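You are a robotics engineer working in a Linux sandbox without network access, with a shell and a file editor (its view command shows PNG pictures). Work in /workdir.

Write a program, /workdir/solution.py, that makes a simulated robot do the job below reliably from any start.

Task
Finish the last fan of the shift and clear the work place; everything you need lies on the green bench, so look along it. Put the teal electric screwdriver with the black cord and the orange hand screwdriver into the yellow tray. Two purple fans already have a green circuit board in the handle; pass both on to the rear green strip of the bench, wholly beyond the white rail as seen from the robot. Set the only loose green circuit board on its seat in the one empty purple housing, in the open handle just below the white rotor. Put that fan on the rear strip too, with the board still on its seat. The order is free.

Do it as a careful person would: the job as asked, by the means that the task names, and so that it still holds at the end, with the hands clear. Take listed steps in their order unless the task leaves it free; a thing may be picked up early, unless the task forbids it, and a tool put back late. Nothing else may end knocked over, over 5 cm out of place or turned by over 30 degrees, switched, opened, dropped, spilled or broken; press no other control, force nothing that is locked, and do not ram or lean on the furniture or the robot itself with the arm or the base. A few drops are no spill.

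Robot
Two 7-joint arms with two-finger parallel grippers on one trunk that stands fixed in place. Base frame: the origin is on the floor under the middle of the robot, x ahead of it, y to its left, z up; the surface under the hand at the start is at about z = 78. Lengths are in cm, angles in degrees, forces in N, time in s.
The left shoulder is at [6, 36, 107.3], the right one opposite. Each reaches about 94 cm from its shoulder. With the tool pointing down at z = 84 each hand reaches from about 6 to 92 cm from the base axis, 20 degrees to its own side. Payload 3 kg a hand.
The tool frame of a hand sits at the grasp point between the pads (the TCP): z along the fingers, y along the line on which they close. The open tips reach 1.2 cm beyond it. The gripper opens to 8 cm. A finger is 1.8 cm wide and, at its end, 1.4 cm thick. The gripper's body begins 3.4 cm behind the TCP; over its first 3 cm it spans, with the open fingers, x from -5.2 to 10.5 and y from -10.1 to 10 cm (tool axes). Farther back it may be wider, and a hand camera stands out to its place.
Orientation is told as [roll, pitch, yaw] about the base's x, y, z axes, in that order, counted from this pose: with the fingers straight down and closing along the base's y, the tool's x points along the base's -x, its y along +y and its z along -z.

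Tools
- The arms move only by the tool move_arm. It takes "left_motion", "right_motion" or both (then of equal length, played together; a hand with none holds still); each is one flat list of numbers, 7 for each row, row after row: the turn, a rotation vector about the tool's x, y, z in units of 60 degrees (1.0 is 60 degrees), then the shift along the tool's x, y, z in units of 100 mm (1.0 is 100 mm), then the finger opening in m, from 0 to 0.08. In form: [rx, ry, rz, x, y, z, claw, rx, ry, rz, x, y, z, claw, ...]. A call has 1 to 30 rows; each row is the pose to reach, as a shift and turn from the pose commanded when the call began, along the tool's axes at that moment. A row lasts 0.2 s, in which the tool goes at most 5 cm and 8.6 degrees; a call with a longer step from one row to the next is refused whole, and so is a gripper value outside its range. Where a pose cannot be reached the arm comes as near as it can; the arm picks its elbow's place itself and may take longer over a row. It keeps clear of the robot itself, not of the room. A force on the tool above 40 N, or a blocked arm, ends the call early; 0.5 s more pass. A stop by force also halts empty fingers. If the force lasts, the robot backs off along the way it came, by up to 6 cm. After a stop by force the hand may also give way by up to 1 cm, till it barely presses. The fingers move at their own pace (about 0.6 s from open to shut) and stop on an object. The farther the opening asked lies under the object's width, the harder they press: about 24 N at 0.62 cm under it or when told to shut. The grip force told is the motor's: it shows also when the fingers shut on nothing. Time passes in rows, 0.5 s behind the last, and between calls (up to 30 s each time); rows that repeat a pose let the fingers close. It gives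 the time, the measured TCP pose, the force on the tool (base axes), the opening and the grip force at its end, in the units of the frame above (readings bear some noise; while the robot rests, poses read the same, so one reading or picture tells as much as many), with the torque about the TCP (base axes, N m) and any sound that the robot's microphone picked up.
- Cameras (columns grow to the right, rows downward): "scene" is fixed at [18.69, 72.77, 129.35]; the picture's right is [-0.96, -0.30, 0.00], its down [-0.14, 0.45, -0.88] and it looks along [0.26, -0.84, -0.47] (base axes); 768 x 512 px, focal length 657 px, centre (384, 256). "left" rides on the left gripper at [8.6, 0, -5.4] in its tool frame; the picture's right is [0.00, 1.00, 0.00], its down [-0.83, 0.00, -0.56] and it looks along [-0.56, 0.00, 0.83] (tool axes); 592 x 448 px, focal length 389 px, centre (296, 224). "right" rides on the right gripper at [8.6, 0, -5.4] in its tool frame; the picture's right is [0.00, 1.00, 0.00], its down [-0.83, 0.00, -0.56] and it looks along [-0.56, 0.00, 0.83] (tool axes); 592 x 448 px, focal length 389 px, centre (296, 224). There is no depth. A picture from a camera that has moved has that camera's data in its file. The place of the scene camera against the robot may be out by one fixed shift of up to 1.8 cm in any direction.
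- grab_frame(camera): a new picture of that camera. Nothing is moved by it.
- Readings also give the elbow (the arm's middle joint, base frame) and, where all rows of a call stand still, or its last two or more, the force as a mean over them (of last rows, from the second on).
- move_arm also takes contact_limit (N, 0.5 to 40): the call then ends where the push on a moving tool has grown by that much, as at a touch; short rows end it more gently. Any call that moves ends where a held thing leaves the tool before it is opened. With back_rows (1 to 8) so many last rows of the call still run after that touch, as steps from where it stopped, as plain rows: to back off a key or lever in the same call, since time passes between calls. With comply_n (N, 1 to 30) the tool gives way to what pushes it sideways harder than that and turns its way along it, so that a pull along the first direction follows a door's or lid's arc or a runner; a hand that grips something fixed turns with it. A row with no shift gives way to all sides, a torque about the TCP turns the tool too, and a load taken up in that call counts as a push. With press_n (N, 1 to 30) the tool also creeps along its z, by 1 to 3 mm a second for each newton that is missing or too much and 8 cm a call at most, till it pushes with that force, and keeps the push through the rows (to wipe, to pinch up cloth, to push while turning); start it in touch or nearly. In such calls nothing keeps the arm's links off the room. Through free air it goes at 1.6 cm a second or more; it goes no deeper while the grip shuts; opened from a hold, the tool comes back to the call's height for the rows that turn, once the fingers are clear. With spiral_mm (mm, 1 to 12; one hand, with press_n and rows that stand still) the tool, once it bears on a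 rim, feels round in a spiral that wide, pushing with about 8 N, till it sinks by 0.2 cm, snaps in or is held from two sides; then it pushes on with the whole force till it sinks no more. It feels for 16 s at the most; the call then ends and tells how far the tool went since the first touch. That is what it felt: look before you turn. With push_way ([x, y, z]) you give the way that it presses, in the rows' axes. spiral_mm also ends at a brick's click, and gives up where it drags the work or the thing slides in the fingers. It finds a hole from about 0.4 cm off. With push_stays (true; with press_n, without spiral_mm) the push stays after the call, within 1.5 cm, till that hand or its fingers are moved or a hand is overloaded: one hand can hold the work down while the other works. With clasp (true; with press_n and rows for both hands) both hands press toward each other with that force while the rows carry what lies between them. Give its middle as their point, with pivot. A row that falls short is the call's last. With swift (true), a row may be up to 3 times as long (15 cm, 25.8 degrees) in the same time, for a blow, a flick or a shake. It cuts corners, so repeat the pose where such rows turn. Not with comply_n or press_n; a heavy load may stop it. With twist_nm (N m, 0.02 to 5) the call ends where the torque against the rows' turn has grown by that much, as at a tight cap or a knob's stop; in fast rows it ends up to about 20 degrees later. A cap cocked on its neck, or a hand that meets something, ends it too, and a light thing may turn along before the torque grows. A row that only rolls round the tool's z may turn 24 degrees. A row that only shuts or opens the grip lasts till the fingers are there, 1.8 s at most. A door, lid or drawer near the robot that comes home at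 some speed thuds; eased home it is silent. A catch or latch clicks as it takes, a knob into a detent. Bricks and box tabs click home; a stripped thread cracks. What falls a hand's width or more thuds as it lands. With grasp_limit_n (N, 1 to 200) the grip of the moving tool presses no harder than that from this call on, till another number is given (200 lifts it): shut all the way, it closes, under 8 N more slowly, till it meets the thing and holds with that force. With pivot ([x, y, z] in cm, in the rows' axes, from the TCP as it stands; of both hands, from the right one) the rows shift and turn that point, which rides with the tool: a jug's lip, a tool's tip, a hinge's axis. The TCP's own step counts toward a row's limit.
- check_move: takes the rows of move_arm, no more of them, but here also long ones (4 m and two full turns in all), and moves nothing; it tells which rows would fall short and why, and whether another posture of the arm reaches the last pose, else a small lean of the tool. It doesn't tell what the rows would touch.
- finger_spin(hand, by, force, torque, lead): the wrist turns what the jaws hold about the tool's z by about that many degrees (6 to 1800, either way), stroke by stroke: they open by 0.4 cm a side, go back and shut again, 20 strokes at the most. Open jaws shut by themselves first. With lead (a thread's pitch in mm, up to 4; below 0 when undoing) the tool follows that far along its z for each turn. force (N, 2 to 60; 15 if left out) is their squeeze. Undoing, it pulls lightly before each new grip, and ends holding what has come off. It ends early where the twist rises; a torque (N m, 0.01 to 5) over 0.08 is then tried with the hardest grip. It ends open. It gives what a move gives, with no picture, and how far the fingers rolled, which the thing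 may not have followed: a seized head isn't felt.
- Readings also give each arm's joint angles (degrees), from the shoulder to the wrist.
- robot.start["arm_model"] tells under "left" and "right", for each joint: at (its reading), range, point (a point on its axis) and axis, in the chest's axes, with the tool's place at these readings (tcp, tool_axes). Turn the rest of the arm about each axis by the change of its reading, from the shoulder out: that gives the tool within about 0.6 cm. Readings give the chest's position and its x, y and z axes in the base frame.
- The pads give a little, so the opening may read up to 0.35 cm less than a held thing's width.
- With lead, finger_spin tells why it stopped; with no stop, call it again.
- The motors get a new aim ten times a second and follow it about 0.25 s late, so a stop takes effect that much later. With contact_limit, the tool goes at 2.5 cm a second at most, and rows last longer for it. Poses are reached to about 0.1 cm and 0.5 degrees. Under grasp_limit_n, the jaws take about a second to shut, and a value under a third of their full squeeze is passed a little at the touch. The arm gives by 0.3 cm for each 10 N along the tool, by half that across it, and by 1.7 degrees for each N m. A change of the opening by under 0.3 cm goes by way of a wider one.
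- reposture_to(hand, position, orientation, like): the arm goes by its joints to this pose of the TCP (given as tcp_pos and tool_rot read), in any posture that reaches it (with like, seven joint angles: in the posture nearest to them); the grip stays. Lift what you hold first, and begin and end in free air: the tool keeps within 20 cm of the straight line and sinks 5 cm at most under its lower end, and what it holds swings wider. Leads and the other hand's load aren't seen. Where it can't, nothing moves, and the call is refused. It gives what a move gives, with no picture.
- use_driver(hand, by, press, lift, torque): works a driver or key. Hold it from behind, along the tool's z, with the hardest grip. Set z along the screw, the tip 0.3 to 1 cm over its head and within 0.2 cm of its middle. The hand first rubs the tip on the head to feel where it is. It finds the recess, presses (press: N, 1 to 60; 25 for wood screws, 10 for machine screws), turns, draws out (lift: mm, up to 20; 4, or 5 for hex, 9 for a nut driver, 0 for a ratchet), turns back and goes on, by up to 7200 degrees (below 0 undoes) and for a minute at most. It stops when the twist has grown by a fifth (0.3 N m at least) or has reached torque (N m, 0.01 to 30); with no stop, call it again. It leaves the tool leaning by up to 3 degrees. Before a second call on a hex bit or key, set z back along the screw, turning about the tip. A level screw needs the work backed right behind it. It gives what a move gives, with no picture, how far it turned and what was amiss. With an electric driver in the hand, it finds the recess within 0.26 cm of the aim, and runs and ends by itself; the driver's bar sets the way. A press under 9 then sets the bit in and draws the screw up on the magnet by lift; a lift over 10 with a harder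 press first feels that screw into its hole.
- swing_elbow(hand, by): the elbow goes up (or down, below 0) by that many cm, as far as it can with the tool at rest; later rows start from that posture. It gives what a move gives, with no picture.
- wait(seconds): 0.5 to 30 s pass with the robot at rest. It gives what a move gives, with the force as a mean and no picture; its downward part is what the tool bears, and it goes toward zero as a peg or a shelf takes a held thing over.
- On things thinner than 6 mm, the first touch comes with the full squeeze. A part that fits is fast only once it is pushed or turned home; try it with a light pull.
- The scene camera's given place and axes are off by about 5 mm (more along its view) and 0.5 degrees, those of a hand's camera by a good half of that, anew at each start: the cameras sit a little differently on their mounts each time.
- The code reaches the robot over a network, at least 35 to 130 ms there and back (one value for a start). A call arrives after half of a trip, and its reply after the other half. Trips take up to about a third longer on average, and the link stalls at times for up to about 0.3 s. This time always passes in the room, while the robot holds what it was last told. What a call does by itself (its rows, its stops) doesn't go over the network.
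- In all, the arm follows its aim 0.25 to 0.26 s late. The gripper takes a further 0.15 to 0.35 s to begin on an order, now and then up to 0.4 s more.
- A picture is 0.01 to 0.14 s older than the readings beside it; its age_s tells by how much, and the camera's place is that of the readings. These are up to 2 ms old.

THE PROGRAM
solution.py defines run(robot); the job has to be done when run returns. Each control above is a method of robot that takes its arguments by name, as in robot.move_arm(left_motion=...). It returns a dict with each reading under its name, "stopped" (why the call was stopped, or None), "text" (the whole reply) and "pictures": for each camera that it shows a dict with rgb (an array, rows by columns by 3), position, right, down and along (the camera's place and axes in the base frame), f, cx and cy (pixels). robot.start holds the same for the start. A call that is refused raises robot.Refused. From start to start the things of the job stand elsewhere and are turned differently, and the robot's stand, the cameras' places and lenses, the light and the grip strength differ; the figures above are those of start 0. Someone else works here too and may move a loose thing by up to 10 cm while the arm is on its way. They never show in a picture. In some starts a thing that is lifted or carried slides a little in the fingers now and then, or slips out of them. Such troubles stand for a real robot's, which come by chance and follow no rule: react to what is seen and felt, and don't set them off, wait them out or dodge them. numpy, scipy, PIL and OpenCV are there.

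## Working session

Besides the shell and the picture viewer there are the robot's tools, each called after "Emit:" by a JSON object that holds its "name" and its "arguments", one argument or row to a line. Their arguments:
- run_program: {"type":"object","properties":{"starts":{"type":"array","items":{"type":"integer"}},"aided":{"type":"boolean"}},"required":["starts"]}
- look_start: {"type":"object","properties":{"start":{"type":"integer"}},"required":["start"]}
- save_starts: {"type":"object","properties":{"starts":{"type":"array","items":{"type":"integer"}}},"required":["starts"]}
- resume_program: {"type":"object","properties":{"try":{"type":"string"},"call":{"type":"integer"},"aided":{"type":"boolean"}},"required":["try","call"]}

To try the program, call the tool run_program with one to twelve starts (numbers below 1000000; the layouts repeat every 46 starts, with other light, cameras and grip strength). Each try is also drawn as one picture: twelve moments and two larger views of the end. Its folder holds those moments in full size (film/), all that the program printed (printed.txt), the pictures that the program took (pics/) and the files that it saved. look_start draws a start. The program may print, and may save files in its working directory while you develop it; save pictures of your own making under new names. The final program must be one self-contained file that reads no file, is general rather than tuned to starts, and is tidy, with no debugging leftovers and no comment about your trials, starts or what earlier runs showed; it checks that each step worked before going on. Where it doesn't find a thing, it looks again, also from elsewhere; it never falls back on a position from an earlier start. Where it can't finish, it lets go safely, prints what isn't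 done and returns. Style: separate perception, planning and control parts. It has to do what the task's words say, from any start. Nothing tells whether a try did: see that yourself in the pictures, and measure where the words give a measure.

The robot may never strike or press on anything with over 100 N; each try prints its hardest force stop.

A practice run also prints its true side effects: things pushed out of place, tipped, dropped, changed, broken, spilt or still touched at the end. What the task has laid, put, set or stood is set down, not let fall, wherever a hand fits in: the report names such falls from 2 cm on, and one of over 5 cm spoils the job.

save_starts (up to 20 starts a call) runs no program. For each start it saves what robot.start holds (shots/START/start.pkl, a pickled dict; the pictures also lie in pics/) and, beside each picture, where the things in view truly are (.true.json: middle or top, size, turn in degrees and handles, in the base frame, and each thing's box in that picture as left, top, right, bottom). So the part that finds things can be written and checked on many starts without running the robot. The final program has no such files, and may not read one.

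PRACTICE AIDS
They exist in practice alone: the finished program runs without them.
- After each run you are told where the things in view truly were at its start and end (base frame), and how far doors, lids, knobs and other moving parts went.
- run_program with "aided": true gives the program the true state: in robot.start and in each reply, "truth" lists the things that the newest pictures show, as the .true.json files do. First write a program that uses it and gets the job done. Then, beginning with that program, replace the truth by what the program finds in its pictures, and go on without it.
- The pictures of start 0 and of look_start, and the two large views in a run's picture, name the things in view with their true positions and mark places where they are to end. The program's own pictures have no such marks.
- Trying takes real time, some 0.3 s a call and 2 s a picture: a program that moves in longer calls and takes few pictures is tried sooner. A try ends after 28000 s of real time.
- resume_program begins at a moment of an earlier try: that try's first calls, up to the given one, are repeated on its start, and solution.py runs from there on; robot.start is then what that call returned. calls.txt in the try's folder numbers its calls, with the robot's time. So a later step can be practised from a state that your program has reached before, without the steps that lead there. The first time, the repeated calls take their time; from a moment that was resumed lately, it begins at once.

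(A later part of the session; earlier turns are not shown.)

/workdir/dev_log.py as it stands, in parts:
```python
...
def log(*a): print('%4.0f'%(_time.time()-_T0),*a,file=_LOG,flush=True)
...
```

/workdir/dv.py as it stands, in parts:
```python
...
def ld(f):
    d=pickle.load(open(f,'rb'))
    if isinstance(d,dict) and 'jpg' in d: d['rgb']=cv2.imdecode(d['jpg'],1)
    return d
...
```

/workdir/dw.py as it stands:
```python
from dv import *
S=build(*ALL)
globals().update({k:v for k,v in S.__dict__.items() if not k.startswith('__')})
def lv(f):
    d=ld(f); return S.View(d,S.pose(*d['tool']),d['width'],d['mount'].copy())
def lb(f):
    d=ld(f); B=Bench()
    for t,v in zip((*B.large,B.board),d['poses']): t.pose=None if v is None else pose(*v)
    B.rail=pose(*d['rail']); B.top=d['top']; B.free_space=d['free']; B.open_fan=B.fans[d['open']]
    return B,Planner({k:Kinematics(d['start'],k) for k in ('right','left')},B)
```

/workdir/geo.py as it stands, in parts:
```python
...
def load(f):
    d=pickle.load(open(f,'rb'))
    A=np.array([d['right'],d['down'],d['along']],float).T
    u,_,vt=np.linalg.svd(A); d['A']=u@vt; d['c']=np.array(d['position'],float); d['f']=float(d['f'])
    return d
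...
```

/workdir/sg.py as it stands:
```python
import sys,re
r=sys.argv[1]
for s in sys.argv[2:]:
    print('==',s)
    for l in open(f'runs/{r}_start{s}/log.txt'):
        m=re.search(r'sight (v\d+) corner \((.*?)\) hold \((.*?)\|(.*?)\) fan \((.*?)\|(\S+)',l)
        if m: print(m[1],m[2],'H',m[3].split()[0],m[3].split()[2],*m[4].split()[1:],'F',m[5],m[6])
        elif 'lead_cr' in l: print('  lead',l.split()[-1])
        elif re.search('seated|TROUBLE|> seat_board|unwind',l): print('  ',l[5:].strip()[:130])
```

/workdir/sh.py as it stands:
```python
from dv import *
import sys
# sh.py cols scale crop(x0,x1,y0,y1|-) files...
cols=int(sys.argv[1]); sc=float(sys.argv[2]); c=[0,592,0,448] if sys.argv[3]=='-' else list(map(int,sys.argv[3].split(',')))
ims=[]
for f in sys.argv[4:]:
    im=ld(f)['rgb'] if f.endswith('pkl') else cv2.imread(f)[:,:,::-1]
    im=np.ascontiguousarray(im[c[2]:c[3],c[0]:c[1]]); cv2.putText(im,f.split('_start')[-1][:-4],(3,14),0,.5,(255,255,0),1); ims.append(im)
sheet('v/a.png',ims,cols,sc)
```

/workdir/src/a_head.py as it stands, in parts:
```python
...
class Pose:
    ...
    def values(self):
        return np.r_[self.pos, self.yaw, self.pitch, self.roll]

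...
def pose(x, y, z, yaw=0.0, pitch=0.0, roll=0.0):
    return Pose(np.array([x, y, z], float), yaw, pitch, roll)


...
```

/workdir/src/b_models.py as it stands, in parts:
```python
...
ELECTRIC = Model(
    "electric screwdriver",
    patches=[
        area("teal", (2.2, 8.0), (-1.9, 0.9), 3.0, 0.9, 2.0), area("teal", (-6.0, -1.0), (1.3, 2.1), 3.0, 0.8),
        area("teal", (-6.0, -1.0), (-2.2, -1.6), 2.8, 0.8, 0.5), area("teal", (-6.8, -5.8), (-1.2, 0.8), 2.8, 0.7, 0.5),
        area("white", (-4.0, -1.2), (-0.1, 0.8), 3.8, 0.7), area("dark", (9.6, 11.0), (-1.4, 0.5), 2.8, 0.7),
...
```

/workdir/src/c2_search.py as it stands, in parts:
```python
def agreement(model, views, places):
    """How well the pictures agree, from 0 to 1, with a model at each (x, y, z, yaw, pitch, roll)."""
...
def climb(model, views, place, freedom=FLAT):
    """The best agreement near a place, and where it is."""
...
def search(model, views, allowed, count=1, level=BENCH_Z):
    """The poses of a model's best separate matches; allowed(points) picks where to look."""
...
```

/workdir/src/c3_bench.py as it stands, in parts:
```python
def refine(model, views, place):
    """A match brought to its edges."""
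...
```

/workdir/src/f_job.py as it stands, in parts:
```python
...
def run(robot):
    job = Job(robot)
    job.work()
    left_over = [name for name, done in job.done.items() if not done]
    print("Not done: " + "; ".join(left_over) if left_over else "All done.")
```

```bash
cd /workdir; cat dv.py; python sh.py 2 1.0 - runs/034_start9/v60.pkl runs/034_start8/v49.pkl runs/034_start9/v63.pkl runs/034_start9/v59.pkl
```

```text
import pickle, glob, numpy as np, cv2, re
def runs(lo=11,hi=21): return [d for d in sorted(glob.glob('runs/*')) if lo<=int(d[5:8])<=hi]
def ld(f):
    d=pickle.load(open(f,'rb'))
    if isinstance(d,dict) and 'jpg' in d: d['rgb']=cv2.imdecode(d['jpg'],1)
    return d
ALL=('a_head','b_models','c0_view','c1_fit','c2_search','c3_bench','d_plan','d2_plan','e_control','f_job')
def sheet(out,ims,cols,sc=1):
    ims=[i if i.ndim==3 else np.dstack([i]*3) for i in ims]
    ims=[cv2.resize(np.ascontiguousarray(i[:,:,::-1]).astype(np.uint8),None,fx=sc,fy=sc,interpolation=cv2.INTER_AREA if sc<1 else cv2.INTER_CUBIC) for i in ims]
    h=max(i.shape[0] for i in ims); w=max(i.shape[1] for i in ims)
    ims=[cv2.copyMakeBorder(i,0,h-i.shape[0]+2,0,w-i.shape[1]+2,cv2.BORDER_CONSTANT) for i in ims]
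    while len(ims)%cols: ims.append(ims[0]*0)
    cv2.imwrite(out,np.vstack([np.hstack(ims[k:k+cols]) for k in range(0,len(ims),cols)]))
import os
def build(*parts):
    g={'__name__':'dvm'}; import sys,types
    m=types.ModuleType('dvm'); sys.modules['dvm']=m
    exec(''.join(open(f'src/{p}.py').read() for p in parts),m.__dict__); return m
def T(d,name):
    for o in d['truth'] or []:
        if o['name']==name: return o
def rectify(v,F,z,x0,x1,y0,y1,res):
    X,Y=np.meshgrid(np.arange(x0,x1,res)+res/2,np.arange(y1,y0,-res)-res/2)
    uv=v.project(F.world(np.dstack([X,Y,X*0+z]))).astype(np.float32)
    return cv2.remap(v.rgb,uv[...,0],uv[...,1],cv2.INTER_CUBIC)
def grid(im,x0,x1,y0,y1,res,g=0.5,a=.25):
    im=np.ascontiguousarray(im.astype(np.uint8)); ov=im.copy()
    for t in np.arange(np.ceil(x0/g)*g,x1,g):
        u=int(round((t-x0)/res-.5)); cv2.line(ov,(u,0),(u,im.shape[0]),(255,255,0),1); cv2.putText(im,'%g'%t,(u+2,12),0,.4,(255,255,0),1)
    for t in np.arange(np.ceil(y0/g)*g,y1,g):
        v=int(round((y1-t)/res-.5)); cv2.line(ov,(0,v),(im.shape[1],v),(255,255,0),1); cv2.putText(im,'%g'%t,(2,v-2),0,.4,(255,255,0),1)
    return cv2.addWeighted(im,1-a,ov,a,0)
def overlay(S,v,edges,P,box,sc,col=(255,0,255)):
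    x0,x1,y0,y1=box
    im=cv2.resize(v.rgb[y0:y1,x0:x1],None,fx=sc,fy=sc,interpolation=cv2.INTER_CUBIC)
    for e in edges:
        for u in v.project(P.world(e.points)): cv2.circle(im,(int((u[0]+.5-x0)*sc),int((u[1]+.5-y0)*sc)),1,col,-1)
    return im
def view(S,d,m=None): return S.View(d,S.pose(*d['tool']),d['width'],np.zeros(6) if m is None else m)
def tool(S,d): return S.pose(*d['tool'])
```

View /workdir/v/a.png

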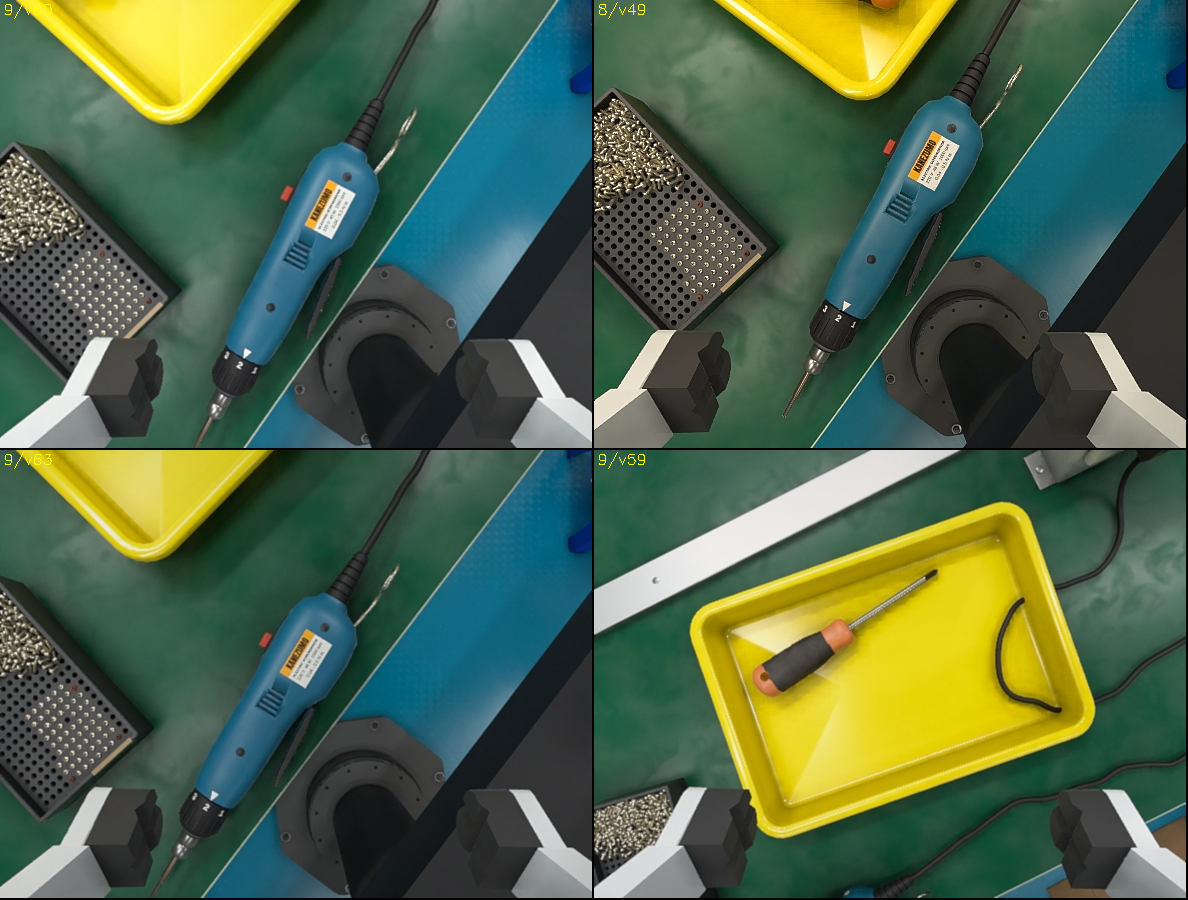

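```bash
cd /workdir; cat > t50.py <<'E'
from dw import *
for f,P in (('runs/034_start9/v60.pkl',pose(34.74,-16.05,78,96.8)),('runs/034_start8/v49.pkl',pose(34.74,-16.05,78,96.8))):
    v=lv(f)
    for Q in (P,pose(34.38,-15.32,78,-83)):
        s,R=climb(ELECTRIC,[v],Q.values)
        print(f,Q.yaw,'%.3f'%s,R.values.round(1),[ (p.layer,round(float(agreement(replace(ELECTRIC,patches=[p]),[v],R.values[None])[0]),2)) for p in ELECTRIC.patches], '%.2f'%refine(ELECTRIC,[v],R).support)
    print(search(ELECTRIC,[v],lambda s:np.ones(len(s),bool),3))
E
python t50.py
```

```text
runs/034_start9/v60.pkl 96.8 0.994 [ 35.  -15.9  78.   96.8   0.    0. ] [('teal', 0.99), ('teal', 0.99), ('teal', 0.99), ('teal', 0.99), ('white', 0.99), ('dark', 0.99), ('ground', 0.99), ('ground', 0.99)] 0.76
runs/034_start9/v60.pkl -83 0.657 [ 34.6 -15.2  78.  -81.7   0.    0. ] [('teal', 0.6), ('teal', 0.99), ('teal', 0.17), ('teal', 0.99), ('white', 0.0), ('dark', 0.79), ('ground', 0.94), ('ground', 0.99)] 0.34
[Pose(pos=array([ 34.83510746, -16.01964729,  78.        ]), yaw=np.float64(97.20000000000002), pitch=np.float64(0.0), roll=np.float64(0.0)), Pose(pos=array([ 27.39982283, -25.67557167,  78.        ]), yaw=np.float64(90.2), pitch=np.float64(0.0), roll=np.float64(0.0)), Pose(pos=array([ 27.67489254, -27.35035271,  78.        ]), yaw=np.float64(-86.50000000000003), pitch=np.float64(0.0), roll=np.float64(0.0))]
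runs/034_start8/v49.pkl 96.8 0.966 [ 35.  -15.9  78.   95.6   0.    0. ] [('teal', 0.89), ('teal', 0.99), ('teal', 0.99), ('teal', 0.99), ('white', 0.99), ('dark', 0.99), ('ground', 0.99), ('ground', 0.99)] 0.68
runs/034_start8/v49.pkl -83 0.627 [ 34.8 -15.3  78.  -81.7   0.    0. ] [('teal', 0.56), ('teal', 0.99), ('teal', 0.0), ('teal', 0.99), ('white', 0.0), ('dark', 0.75), ('ground', 0.94), ('ground', 0.99)] 0.36
[Pose(pos=array([ 34.95510746, -16.13964729,  78.        ]), yaw=np.float64(97.20000000000002), pitch=np.float64(0.0), roll=np.float64(0.0)), Pose(pos=array([ 27.08510746, -23.63964729,  78.        ]), yaw=np.float64(88.50000000000001), pitch=np.float64(0.0), roll=np.float64(0.0)), Pose(pos=array([ 27.79489254, -25.36035271,  78.        ]), yaw=np.float64(-85.30000000000003), pitch=np.float64(0.0), roll=np.float64(0.0))]
```

```bash
cd /workdir; r=runs/034_start9; python sh.py 3 0.66 - $r/v65.pkl $r/v68.pkl $r/v69.pkl $r/v70.pkl $r/v71.pkl $r/v72.pkl; grep -n -i "force\|stop" $r/calls.txt | head; sed -n '283,305p' $r/calls.txt | cut -c1-200
```

```text
283 493.1 s grab_frame
284 494.8 s move_arm
285 494.8 s grab_frame
286 496.8 s move_arm
287 496.8 s grab_frame
288 499.3 s move_arm
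289 499.4 s grab_frame
290 504.0 s move_arm
291 505.4 s move_arm
292 505.4 s grab_frame
293 510.0 s move_arm
294 510.1 s grab_frame
295 512.5 s move_arm
296 513.9 s move_arm
297 515.7 s move_arm
298 517.0 s move_arm
299 518.6 s move_arm
300 520.0 s move_arm
301 522.1 s move_arm
302 523.5 s move_arm
303 524.9 s move_arm
304 526.1 s move_arm
305 528.5 s move_arm
```

View /workdir/v/a.png

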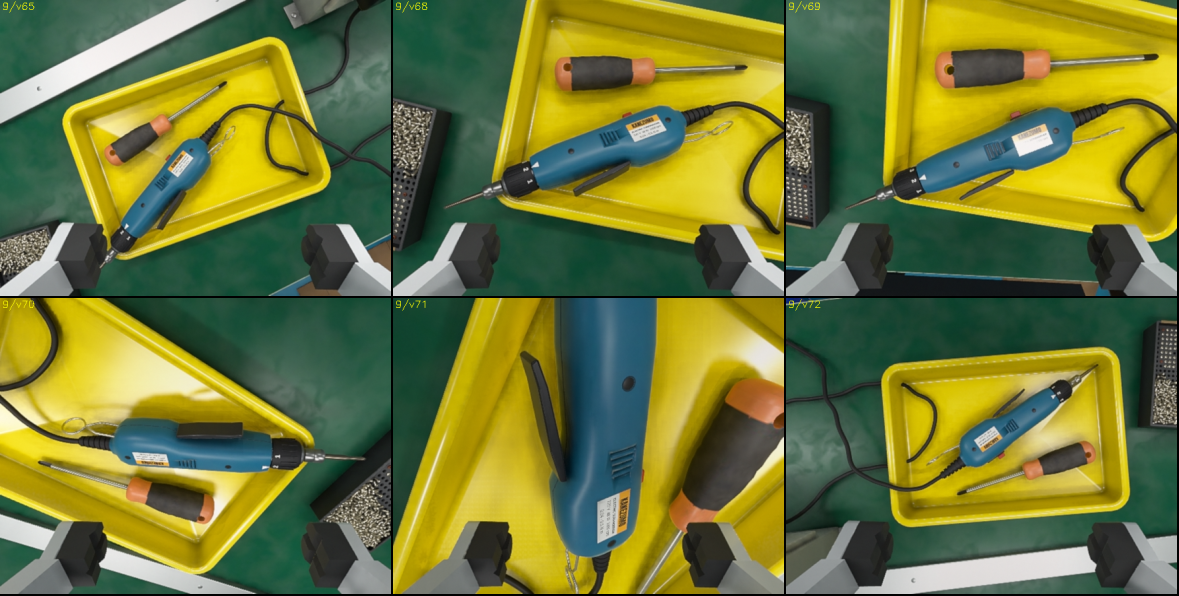

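```bash
cd /workdir; r=runs/034_start9; ls $r | grep -v pkl; ls $r/film; ls $r/pics | tail -40 | head -30; python - <<'E'
from dv import *
for n in (65,68,69,70,71,72):
    print(n,ld(f'runs/034_start9/v{n}.pkl')['tool'])
E
sed -n '305,325p' $r/calls.txt
```

```text
calls.txt
film
film.png
log.txt
pics
printed.txt
solution.py
00_0s.png
01_23s.png
02_63s.png
03_86s.png
04_110s.png
05_142s.png
06_194s.png
07_244s.png
08_304s.png
09_382s.png
10_497s.png
11_586s.png
306_right.json
306_right.png
323_right.json
323_right.png
325_right.json
325_right.png
327_right.json
327_right.png
330_right.json
330_right.png
332_right.json
332_right.png
335_right.json
335_right.png
337_right.json
337_right.png
354_right.json
354_right.png
356_right.json
356_right.png
359_left.json
359_left.png
361_left.json
361_left.png
364_left.json
364_left.png
367_left.json
367_left.png
369_left.json
369_left.png
65 [np.float64(51.11), np.float64(-31.85), np.float64(107.1), 153.1, 34.1, 0.4]
68 [np.float64(47.63), np.float64(-26.14), np.float64(96.91), -176.4, 34.1, 0.1]
69 [np.float64(55.15), np.float64(-26.5), np.float64(97.09), -176.3, 8.9, -0.1]
70 [np.float64(48.68), np.float64(-28.11), np.float64(97.16), 23.8, 9.3, 0.1]
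71 [np.float64(52.42), np.float64(-29.73), np.float64(86.43), -67.6, 8.0, 0.0]
72 [np.float64(58.56), np.float64(-33.89), np.float64(106.96), -7.2, 34.2, -0.1]
305 528.5 s move_arm
306 530.5 s move_arm
307 532.2 s move_arm
308 534.2 s move_arm
309 537.2 s move_arm
310 537.3 s grab_frame
311 539.4 s move_arm
312 539.5 s grab_frame
313 542.9 s move_arm
314 547.4 s move_arm
315 547.5 s grab_frame
316 549.6 s move_arm
317 549.7 s grab_frame
318 551.9 s move_arm
319 552.0 s grab_frame
320 557.5 s move_arm
321 562.3 s move_arm
322 562.3 s grab_frame
323 563.6 s move_arm
324 563.6 s grab_frame
325 566.9 s move_arm
```

```bash
cd /workdir; r=runs/034_start12; python sh.py 3 0.66 - $r/v33.pkl $r/v34.pkl $r/v35.pkl $r/v36.pkl $r/v37.pkl $r/v38.pkl; python - <<'E'
from dv import *
for n in range(27,38):
    print(n,np.round(ld(f'runs/034_start12/v{n}.pkl')['tool'],2))
E
grep -n grab $r/calls.txt | sed -n '30,38p'
```

```text
27 [ 28.27   8.99  86.29  91.5  -24.2   -7.4 ]
28 [ 28.3    8.89  84.6   91.2  -23.5   -8.  ]
29 [ 28.31   8.04  83.63  91.3  -12.8   -8.2 ]
30 [28.14  8.18 83.19 97.5  11.6  -0.5 ]
31 [28.11  8.33 83.08 95.9  10.5  -0.3 ]
32 [28.12  8.3  83.03 94.8   5.5  -0.8 ]
33 [28.13  8.37 83.15 94.4   3.3   0.2 ]
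34 [28.11  8.43 83.12 94.5   3.1   0.6 ]
35 [28.09  8.37 83.06 94.8   3.3   0.7 ]
36 [28.07  8.38 83.11 94.7   3.5   0.8 ]
37 [27.61 11.3  89.41 94.4  34.5   0.1 ]
131:131 253.0 s grab_frame
135:135 257.0 s grab_frame
139:139 260.9 s grab_frame
143:143 264.5 s grab_frame
157:157 281.8 s grab_frame
161:161 285.5 s grab_frame
165:165 289.3 s grab_frame
169:169 296.1 s grab_frame
172:172 302.4 s grab_frame
```

View /workdir/v/a.png

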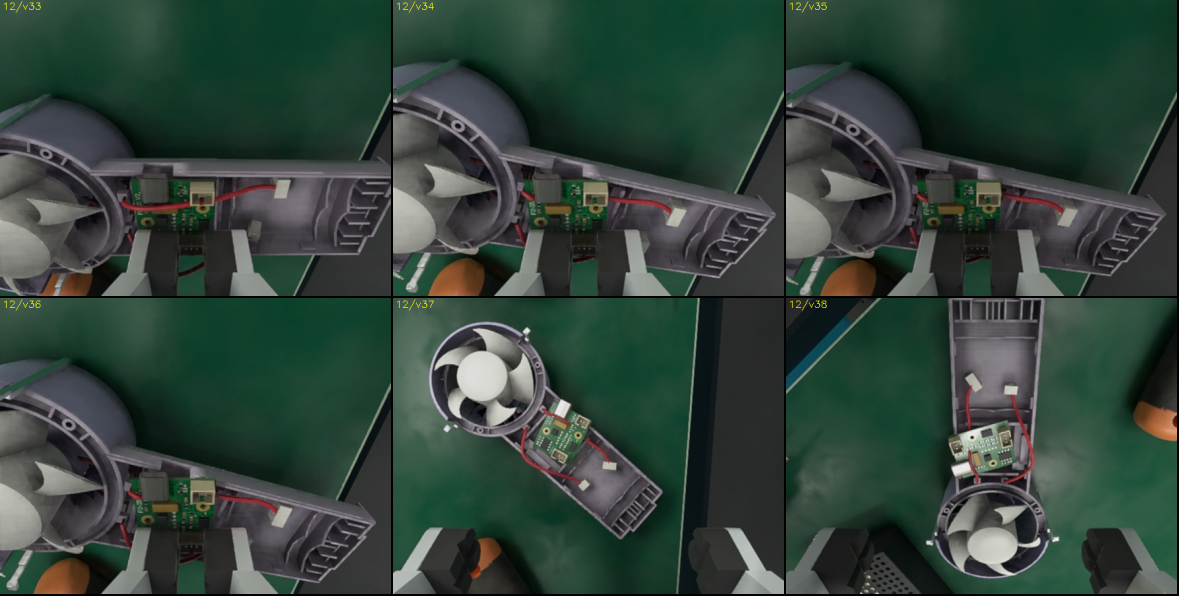

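```bash
cd /workdir; python sg.py 034 3 6 8 9 11
```

```text
== 3
   > seat_board  right False
   TROUBLE Slipped the held thing left the fingers (50.97 5.03 81.21|10.0 5.9 0.2) [29, 35, 13, 110, -7, 41, 36]
   > seat_board  right False
v38 0.05 -1.94 5.42|0.2 31.0 8.6 H -1.23 1.55 7.1 0.0 F 0.01 -0.03 0.01 0.2
v39 0.18 -1.98 3.76|-0.7 29.8 7.8 H -1.22 1.57 7.1 0.1 F 0.00 0.00 0.02 0.0
v40 1.30 -2.14 3.13|-1.6 19.7 7.6 H -1.24 1.55 6.7 -0.2 F 0.18 0.05 -0.03 1.5
  lead True
v41 2.12 -2.05 3.82|2.7 -5.0 -0.9 H -1.24 1.55 7.0 -0.7 F -0.21 0.00 0.02 -2.0
v42 2.10 -2.12 3.68|1.7 -4.7 0.1 H -1.24 1.55 7.0 -0.8 F -0.19 0.02 0.01 -1.7
v43 2.02 -2.10 3.84|1.7 -4.5 0.1 H -1.24 1.55 7.2 -0.7 F -0.16 0.01 -0.00 -1.6
v44 2.06 -2.07 3.90|0.7 -5.7 0.8 H -1.27 1.50 6.5 -0.0 F -0.11 0.02 0.01 -0.9
v45 1.97 -2.04 3.69|1.4 -4.1 -0.6 H -1.25 1.55 6.9 -0.4 F -0.16 -0.03 -0.03 -1.3
v46 1.97 -1.99 3.57|1.6 0.2 -0.0 H -1.25 1.55 6.7 -0.8 F -0.11 -0.01 -0.01 -1.6
v47 2.12 -2.21 3.69|1.4 -6.7 3.2 H -1.09 1.57 0.0 2.3 F -0.20 0.08 -0.05 -2.2
   seated False (0.29 -0.08 0.51|1.4 -6.7 3.2)
v48 1.90 -2.04 3.52|3.2 -0.8 -0.7 H -1.10 1.55 -0.9 1.8 F 0.08 0.04 0.08 -3.4
v49 1.85 -2.11 3.60|0.0 0.3 -0.0 H -1.10 1.54 -0.9 1.7 F -0.01 -0.03 -0.02 0.3
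v50 1.37 -2.09 3.58|-2.6 0.2 2.0 H -1.15 1.51 -0.7 3.4 F 0.39 -0.11 0.01 2.3
v51 1.55 -2.23 3.45|-0.9 0.4 -0.5 H -1.10 1.56 0.0 2.8 F 0.18 0.08 0.02 1.1
v52 1.83 -2.09 3.56|0.3 -0.1 -0.1 H -1.08 1.55 0.1 2.7 F -0.04 -0.01 -0.00 -0.0
v53 1.76 -2.15 3.18|0.1 -0.2 -3.0 H -1.11 1.56 -0.2 -0.2 F 0.09 -0.05 -0.02 -0.2
   seated True (-0.02 0.03 0.03|0.1 -0.2 -3.0)
   seated True (-0.02 0.03 0.05|0.1 1.1 0.4)
   unwind right (30.46 0.14 102.00|-161.4 -0.0 0.0) [-24, 26, 74, 146, -46, 35, -110]
   seated True (-0.03 0.05 0.02|-0.0 2.1 -0.3)
== 6
   > seat_board  right False
v30 0.13 -2.00 5.54|0.1 30.7 8.9 H -1.23 1.51 6.7 0.8 F 0.04 -0.01 0.01 0.2
v31 0.14 -2.01 3.77|-0.2 29.7 7.8 H -1.19 1.54 6.5 0.8 F 0.02 0.01 0.02 -0.0
v32 1.07 -2.15 3.20|-1.9 19.3 7.9 H -1.21 1.51 6.1 0.7 F 0.27 0.06 -0.01 2.3
  lead False
v33 1.28 -2.01 3.11|-2.7 19.8 8.2 H -1.23 1.49 5.8 1.1 F 0.19 -0.16 0.02 2.1
  lead True
v34 2.07 -2.15 3.79|1.8 -5.2 0.2 H -1.24 1.48 5.7 1.0 F -0.19 0.08 0.02 -1.9
v35 2.01 -2.11 3.82|1.1 -5.2 0.4 H -1.24 1.47 5.7 1.2 F -0.15 0.02 -0.02 -1.4
v36 1.94 -2.15 3.81|0.6 -4.9 0.1 H -1.24 1.48 5.8 1.3 F -0.11 0.00 -0.03 -0.9
v37 2.05 -2.14 3.77|0.7 -0.7 -0.3 H -1.23 1.49 5.3 1.0 F -0.17 -0.08 -0.07 -0.5
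v38 1.89 -2.11 3.68|1.8 -5.0 -0.3 H -1.23 1.49 5.4 0.9 F 0.01 0.03 0.09 -1.8
v39 1.87 -2.05 3.46|0.9 0.0 -0.1 H -1.21 1.51 5.5 0.7 F -0.07 -0.03 0.02 -0.8
v40 1.81 -2.11 3.26|-0.1 -0.7 -0.0 H -1.20 1.51 5.2 0.8 F 0.05 0.01 -0.04 0.1
   seated True (0.03 0.07 0.17|-0.1 -0.7 -0.0)
   seated True (-0.06 -0.03 0.00|0.4 1.4 0.2)
   TROUBLE Slipped the held thing left the fingers (40.53 8.22 83.00|-87.5 0.2 -0.2) [46, 11, -6, 148, 3, 21, -51]
   unwind right (29.66 -8.75 102.00|97.1 -0.0 0.0) [-20, -8, 75, 162, 21, 21, -62]
   seated True (-0.02 0.05 0.05|-0.1 1.4 0.4)
== 8
   > seat_board  left False
v27 0.31 -2.04 5.58|-0.4 25.7 10.0 H -1.14 1.50 1.8 2.2 F 0.03 0.01 0.01 0.4
v28 0.14 -1.99 3.80|-0.4 30.0 8.1 H -1.13 1.51 1.9 2.3 F -0.01 0.02 0.00 0.3
v29 1.14 -2.08 3.11|-1.9 19.5 8.1 H -1.10 1.56 1.3 2.4 F 0.27 0.01 0.02 2.0
  lead True
v30 1.47 -2.20 3.81|-2.4 -5.0 0.5 H -1.10 1.56 1.2 2.7 F 0.31 0.01 0.00 2.3
v31 1.92 -2.18 3.65|0.2 -0.4 -0.2 H -1.11 1.56 1.0 2.7 F 0.01 0.02 0.01 0.0
v32 1.78 -2.14 3.56|-0.7 -1.2 0.1 H -1.04 1.57 -0.2 2.7 F -0.02 -0.00 -0.00 0.1
v33 1.80 -2.15 3.20|0.8 -1.2 0.7 H -1.02 1.55 -1.3 3.5 F 0.11 -0.06 -0.03 -0.4
   seated True (0.00 0.00 0.12|0.8 -1.2 0.7)
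   seated True (-0.05 0.06 0.03|0.1 0.5 0.2)
   TROUBLE Slipped the held thing left the fingers (40.88 31.51 82.19|-177.6 0.1 0.0) [38, 65, 41, 66, -42, 63, -102]
   unwind right (55.74 -33.87 107.10|-90.6 34.2 0.0) [-125, 11, 119, 128, 27, 63, 72]
   seated True (-0.03 0.08 0.08|0.1 0.0 0.2)
== 9
   > seat_board  right False
   TROUBLE Slipped the held thing left the fingers (59.89 13.72 81.20|9.3 6.0 0.0) [35, 55, 10, 72, -6, 59, 35]
   TROUBLE Trouble the views of the board do not agree (60.43 7.48 84.69|48.2 -0.8 0.0) [27, 42, 14, 92, -13, 47, -2]
   > seat_board  right False
v42 -0.20 -1.90 5.17|1.1 37.9 8.4 H -1.38 1.50 14.0 -0.3 F 0.05 0.01 0.04 0.1
v43 0.23 -2.07 3.83|-0.2 29.6 7.6 H -1.40 1.44 13.8 -0.4 F 0.01 -0.01 0.03 -0.0
v44 1.23 -2.05 3.07|-1.3 21.0 8.0 H -1.38 1.47 14.7 -0.9 F 0.19 0.03 0.00 1.5
  lead True
v45 1.91 -2.26 3.97|0.6 -7.0 1.4 H -1.38 1.49 12.8 0.6 F 0.03 0.13 -0.01 -1.0
v46 1.85 -2.06 3.48|0.6 0.6 0.3 H -1.37 1.50 13.3 0.7 F -0.05 0.01 0.02 -0.3
v47 1.74 -2.15 3.10|2.3 0.6 -1.0 H -1.29 1.60 13.9 -0.4 F 0.03 0.05 -0.08 -1.8
   seated True (-0.10 -0.03 0.02|2.3 0.6 -1.0)
   seated True (-0.07 -0.02 0.00|1.0 0.9 0.4)
   TROUBLE Slipped the held thing left the fingers (34.34 -14.50 83.00|96.9 0.1 -0.2) [11, 1, 26, 164, -3, 15, -57]
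   TROUBLE Slipped the held thing left the fingers (52.38 -30.71 84.70|108.4 0.0 0.0) [-17, 12, 22, 144, -11, 26, -94]
   TROUBLE Touched the held thing met something on its way down (53.63 -36.21 81.55|-71.1 0.0 -0.2) [-14, 18, 12, 141, -10, 22, 78]
   seated True (-0.05 -0.01 0.05|1.0 -0.1 -0.4)
== 11
   > seat_board  right False
v30 0.10 -1.95 5.54|1.5 28.9 9.7 H -1.13 1.55 5.0 0.7 F 0.04 0.02 -0.01 0.3
v31 0.16 -1.93 3.76|-0.3 29.9 8.1 H -1.13 1.53 5.0 0.8 F 0.01 -0.03 0.05 0.1
v32 1.23 -2.11 3.15|-1.9 19.5 8.2 H -1.13 1.52 4.6 1.1 F 0.21 0.05 -0.01 1.6
  lead False
v33 1.02 -2.05 3.01|-4.0 19.7 7.2 H -1.14 1.50 4.1 0.6 F 0.29 -0.12 0.02 3.9
  lead True
v34 1.53 -2.21 3.80|-0.2 -5.4 0.3 H -1.15 1.49 3.9 0.6 F 0.24 0.08 0.01 0.5
v35 1.59 -2.25 3.42|-1.0 2.3 -0.1 H -1.19 1.54 6.3 0.5 F 0.18 0.04 -0.04 0.4
v36 1.57 -2.25 3.56|-1.2 0.1 -0.1 H -1.19 1.54 6.4 0.4 F 0.18 0.08 0.01 1.1
v37 1.71 -2.18 3.54|-0.9 -0.1 0.5 H -1.18 1.54 6.5 0.6 F 0.07 0.02 0.01 0.7
v38 1.73 -2.18 3.52|-1.0 0.1 0.3 H -1.19 1.55 6.4 0.8 F 0.09 -0.01 -0.01 0.7
v39 1.85 -2.22 3.48|-1.2 -4.2 0.7 H -1.09 1.53 2.4 1.1 F -0.05 -0.03 -0.09 0.7
   seated False (0.10 -0.01 0.31|-1.2 -4.2 0.7)
v40 1.74 -2.18 3.41|0.5 0.1 0.3 H -1.10 1.54 2.5 1.1 F 0.14 0.08 0.10 -0.8
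v41 1.85 -2.08 3.62|-0.2 0.3 0.4 H -1.10 1.54 2.7 1.2 F 0.02 0.02 -0.02 0.0
v42 1.77 -2.27 3.29|-1.9 -0.3 -0.1 H -1.10 1.53 2.4 0.9 F -0.00 0.03 -0.08 2.3
   seated False (0.04 -0.03 0.22|-1.9 -0.3 -0.1)
v43 1.67 -2.19 3.40|2.4 0.1 -0.2 H -1.09 1.54 2.8 0.8 F 0.19 0.11 0.11 -2.4
v44 1.84 -2.04 3.56|-0.2 -0.4 0.5 H -1.11 1.54 2.4 1.2 F 0.01 -0.00 -0.01 0.0
v45 1.81 -2.18 3.22|-0.2 0.1 -0.1 H -1.10 1.55 2.4 1.0 F -0.01 0.02 -0.09 0.3
   seated True (0.04 0.00 0.15|-0.2 0.1 -0.1)
   seated True (-0.03 -0.00 0.03|-0.2 0.9 0.4)
   unwind right (42.00 -20.04 107.10|138.7 34.2 0.0) [-104, 38, 146, 151, -58, 74, -67]
   seated True (-0.03 0.01 0.06|-1.1 3.3 1.2)
   unwind left (42.00 58.00 112.00|0.0 0.0 0.0) [100, 33, -139, 135, 22, 72, -50]
```

```bash
cd /workdir; r=runs/034_start12; python sh.py 3 1.35 160,450,190,380 $r/v28.pkl $r/v29.pkl $r/v30.pkl $r/v32.pkl $r/v33.pkl $r/v34.pkl runs/034_start11/v38.pkl runs/034_start11/v39.pkl runs/034_start11/v45.pkl
```

```text
(no output)
```

View /workdir/v/a.png

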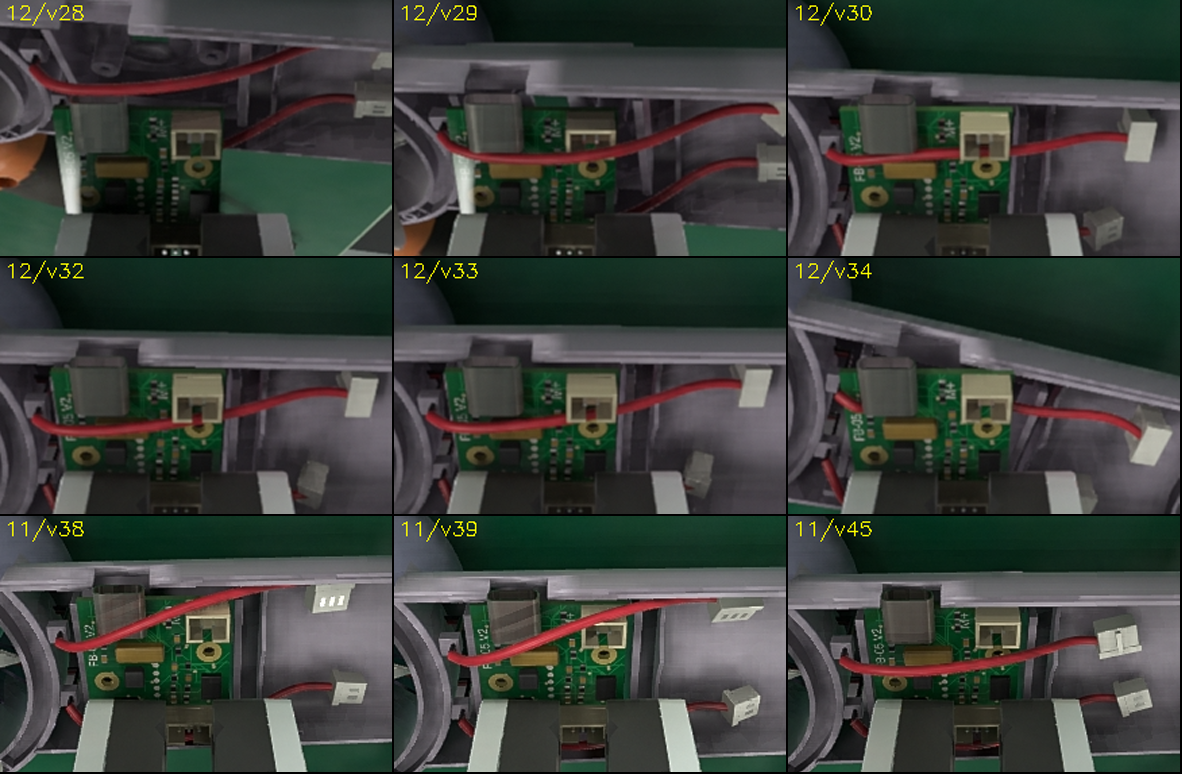

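```bash
cd /workdir; python - <<'E'
import json,glob
seen=set()
for f in sorted(glob.glob('shots/[0-3]/pics/*.true.json')):
    d=json.load(open(f))
    L=d if isinstance(d,list) else d.get('things',d)
    for o in L:
        if any(k in o['name'] for k in ('seat','board','lead','plug','current','strip')) and o['name'] not in seen:
            seen.add(o['name']); print(o)
E
sed -n '142,149p;179,188p' runs/034_start12/log.txt | cut -c1-200
```

```text
{'name': 'rear bench strip', 'top': [84.0, 1.0, 78.0], 'size': [170.0, 26.0], 'yaw': -90.0}
{'name': 'circuit board', 'centre': [56.3, -17.8, 78.4], 'size': [3.5, 2.8, 0.9], 'yaw': -155.0, 'tilt': 12, 'foot_top_z': [77.6, 79.3]}
{'name': 'current fan board seat', 'top': [37.2, -0.2, 80.8], 'size': [3.8, 2.9], 'yaw': 56.0}
{'name': 'current fan housing', 'centre': [36.5, -0.1, 80.5], 'size': [7.8, 16.7, 5.0], 'yaw': 56.0, 'tilt': 0, 'foot_top_z': [78.0, 83.0]}
{'name': 'display lead', 'centre': [61.3, 18.0, 82.4], 'corners': [[64.1, 17.8, 82.5], [58.6, 18.7, 81.6], [58.6, 18.7, 81.6], [64.1, 17.8, 82.5]], 'top_z': 82.9, 'box': [277, 141, 288, 203]}
{'name': 'motor lead', 'centre': [62.2, 20.5, 82.6], 'corners': [[64.2, 19.4, 82.5], [60.5, 21.5, 82.0], [60.5, 21.5, 82.0], [64.2, 19.4, 82.5]], 'top_z': 83.0, 'box': [295, 161, 322, 204]}
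{'name': 'wide display plug', 'centre': [58.3, 18.7, 81.6], 'size': [0.5, 0.8, 0.7], 'yaw': 57.0, 'tilt': 90, 'foot_top_z': [81.3, 81.8], 'box': [282, 131, 294, 142]}
{'name': 'fitted circuit board', 'centre': [62.3, 18.5, 82.1], 'size': [3.5, 2.8, 0.9], 'yaw': -93.0, 'tilt': 0, 'foot_top_z': [81.6, 82.5], 'box': [265, 165, 307, 196]}
{'name': 'narrow motor plug', 'centre': [60.6, 21.5, 81.5], 'size': [0.5, 0.6, 0.7], 'yaw': -93.0, 'tilt': 5, 'foot_top_z': [81.1, 81.8], 'box': [318, 156, 324, 165]}
1858    still v106 0.95 (0.01 0.02 0.00|-0.2 0.0 -0.0)
1889    carry n 3 z 85.5..85.5 mid [34.0, 2.0, 86.0] w 0.91
1915  ! seat_board Unseen the held board or the fan under it is not where it should be
1915    TROUBLE Unseen the held board or the fan under it is not where it should be (33.55 1.33 86.40|122.4 -23.8 -7.6) [-26, 26, 68, 153, -12, 6, -71]
1915    carry n 3 z 85.6..86.3 mid [34.0, 1.0, 86.0] w 0.91
1934    release at (33.78 1.33 83.38|123.8 10.0 3.2) w 0.91 F 0.8
1947    release at (33.78 1.15 86.39|123.8 10.0 3.2) w 1.81 F 0.7
1952 > pursue  last fan onto the rear strip 
2264 > pursue  board onto its seat 
2288    confirm v123 fan fit0.87(33.86 1.71 78.00|-66.7 0.0 0.0) moved 1.8
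2289    board_on_fan v123 fan(33.86 1.71 78.00|-66.7 0.0 0.0) => (35.09 0.49 82.05|-66.7 -7.2 2.2)
2338    fit_tilted_board [v123 v124 v125] (35.09 0.49 82.05|-66.7 -7.2 2.2) => fit0.83(35.09 0.47 82.08|-67.0 -11.7 2.8)
2338    seated False (1.44 1.40 0.89|-0.3 -11.7 2.8)
2377    confirm v126 fan fit0.90(33.89 1.70 78.00|-67.0 0.0 0.0) moved 0.0
2378    board_on_fan v126 fan(33.89 1.70 78.00|-67.0 0.0 0.0) => None
2407    confirm v127 circuit board fit0.45(35.05 0.36 79.24|-66.3 12.0 0.0) moved 2.8
2420    confirm v129 circuit board None moved -1.0
2535 > pursue  last fan onto the rear strip 
```

```bash
cd /workdir; r=runs/034_start12; python sh.py 3 0.66 - $r/v103.pkl $r/v107.pkl $r/v108.pkl $r/v109.pkl $r/v123.pkl $r/v124.pkl
```

```text
(no output)
```

View /workdir/v/a.png

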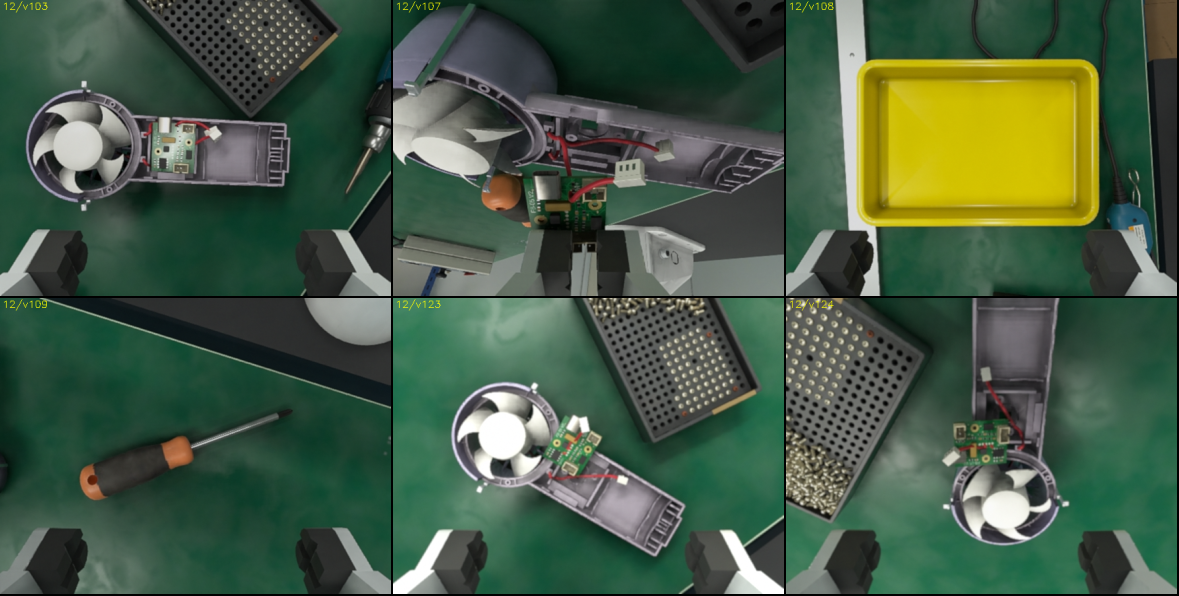

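```bash
cd /workdir; cat > t51.py <<'E'
import sys,re,glob,subprocess
fs=[]
for d in sys.argv[1:]:
    L=[l for l in open(f'runs/{d}/log.txt') if re.search('sight|lead_cr',l)]
    k=[i for i,l in enumerate(L) if 'lead_cr' in l and 'True' in l]
    if not k: continue
    k=k[0]
    for l in (L[k-1],L[k+1]):
        fs.append(f'runs/{d}/'+re.search(r'sight (v\d+)',l)[1]+'.pkl'); print(d,l[5:130].strip())
subprocess.run(['python','sh.py','4','1.0','160,450,190,380',*fs])
E
python t51.py $(cd runs; ls -d 031* 034*)
```

```text
034_start11 sight v33 corner (1.02 -2.05 3.01|-4.0 19.7 7.2) hold (-1.14 -0.57 1.50|178.8 4.1 0.6) fan (0.29 -0.12 0.02|3.9 -0.0 0.0)
034_start11 sight v34 corner (1.53 -2.21 3.80|-0.2 -5.4 0.3) hold (-1.15 -0.57 1.49|178.8 3.9 0.6) fan (0.24 0.08 0.01|0.5 -0.0 0.0)
034_start12 sight v29 corner (1.09 -1.93 3.13|-5.2 19.1 7.9) hold (-1.15 -0.63 1.47|179.8 6.4 -0.6) fan (0.24 -0.19 -0.01|5.2 -0.0 0.0
034_start12 sight v30 corner (2.07 -2.04 3.91|1.7 -6.0 0.0) hold (-1.17 -0.62 1.43|179.9 5.6 -0.5) fan (-0.15 -0.04 0.02|-1.8 -0.0 0.0
034_start3 sight v40 corner (1.30 -2.14 3.13|-1.6 19.7 7.6) hold (-1.24 -0.62 1.55|-179.9 6.7 -0.2) fan (0.18 0.05 -0.03|1.5 -0.0 0.0
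034_start3 sight v41 corner (2.12 -2.05 3.82|2.7 -5.0 -0.9) hold (-1.24 -0.61 1.55|179.7 7.0 -0.7) fan (-0.21 0.00 0.02|-2.0 -0.0 0.0
034_start6 sight v33 corner (1.28 -2.01 3.11|-2.7 19.8 8.2) hold (-1.23 -0.61 1.49|-180.0 5.8 1.1) fan (0.19 -0.16 0.02|2.1 -0.0 0.0)
034_start6 sight v34 corner (2.07 -2.15 3.79|1.8 -5.2 0.2) hold (-1.24 -0.61 1.48|-179.9 5.7 1.0) fan (-0.19 0.08 0.02|-1.9 -0.0 0.0)
034_start8 sight v29 corner (1.14 -2.08 3.11|-1.9 19.5 8.1) hold (-1.10 -0.54 1.56|179.4 1.3 2.4) fan (0.27 0.01 0.02|2.0 -0.0 0.0)
034_start8 sight v30 corner (1.47 -2.20 3.81|-2.4 -5.0 0.5) hold (-1.10 -0.52 1.56|179.5 1.2 2.7) fan (0.31 0.01 0.00|2.3 -0.0 0.0)
034_start9 sight v44 corner (1.23 -2.05 3.07|-1.3 21.0 8.0) hold (-1.38 -0.64 1.47|179.8 14.7 -0.9) fan (0.19 0.03 0.00|1.5 -0.0 0.0)
034_start9 sight v45 corner (1.91 -2.26 3.97|0.6 -7.0 1.4) hold (-1.38 -0.61 1.49|-179.5 12.8 0.6) fan (0.03 0.13 -0.01|-1.0 -0.0 0.0
```

View /workdir/v/a.png

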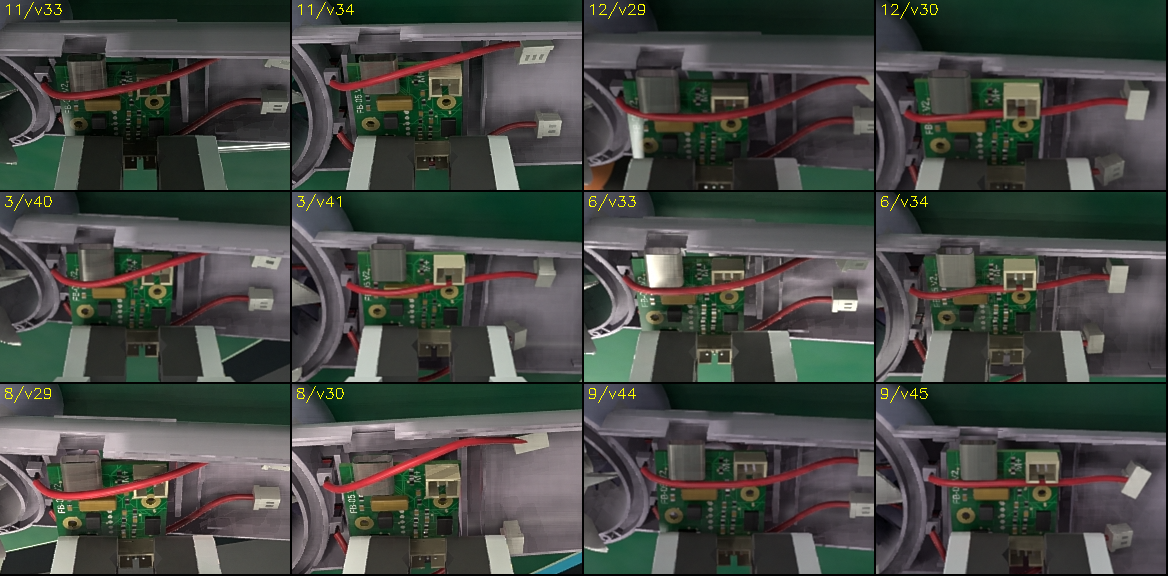

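```bash
cd /workdir; r=runs/034_start12; python sh.py 4 1.0 160,450,190,380 $r/v75.pkl $r/v76.pkl $r/v77.pkl $r/v78.pkl $r/v79.pkl $r/v84.pkl $r/v91.pkl $r/v102.pkl runs/034_start6/v31.pkl runs/034_start6/v32.pkl runs/034_start11/v31.pkl runs/034_start11/v32.pkl; grep -n -A6 "^WAY_IN" src_v25/d2_plan.py src_v25/d_plan.py | cut -c1-220
```

```text
src_v25/d2_plan.py:16:WAY_IN = [board_by_corner(*step) for step in (
src_v25/d2_plan.py-17-    (0.2, -2.0, 5.5, 30, 8), (0.2, -2.0, 3.35, 30, 8), (0.7, -2.0, 3.2, 25, 8), (1.45, -2.0, 3.2, 20, 8),
src_v25/d2_plan.py-18-    (1.5, -2.05, 3.65, 15, 0), (2.15, -2.6, 3.74, 12, 0), (2.15, -2.6, 3.74, -3, 0), (1.88, -2.0, 3.7, -3, 0))]
src_v25/d2_plan.py-19-WAY_DOWN = [board_by_corner(*step) for step in ((1.9, -1.95, 3.48, -5, 5), (1.85, -2.3, 3.45, -5, 5), (1.8, -2.5, 3.17, 0, 0))]
src_v25/d2_plan.py-20-
src_v25/d2_plan.py-21-
src_v25/d2_plan.py-22-@dataclass(frozen=True)
```

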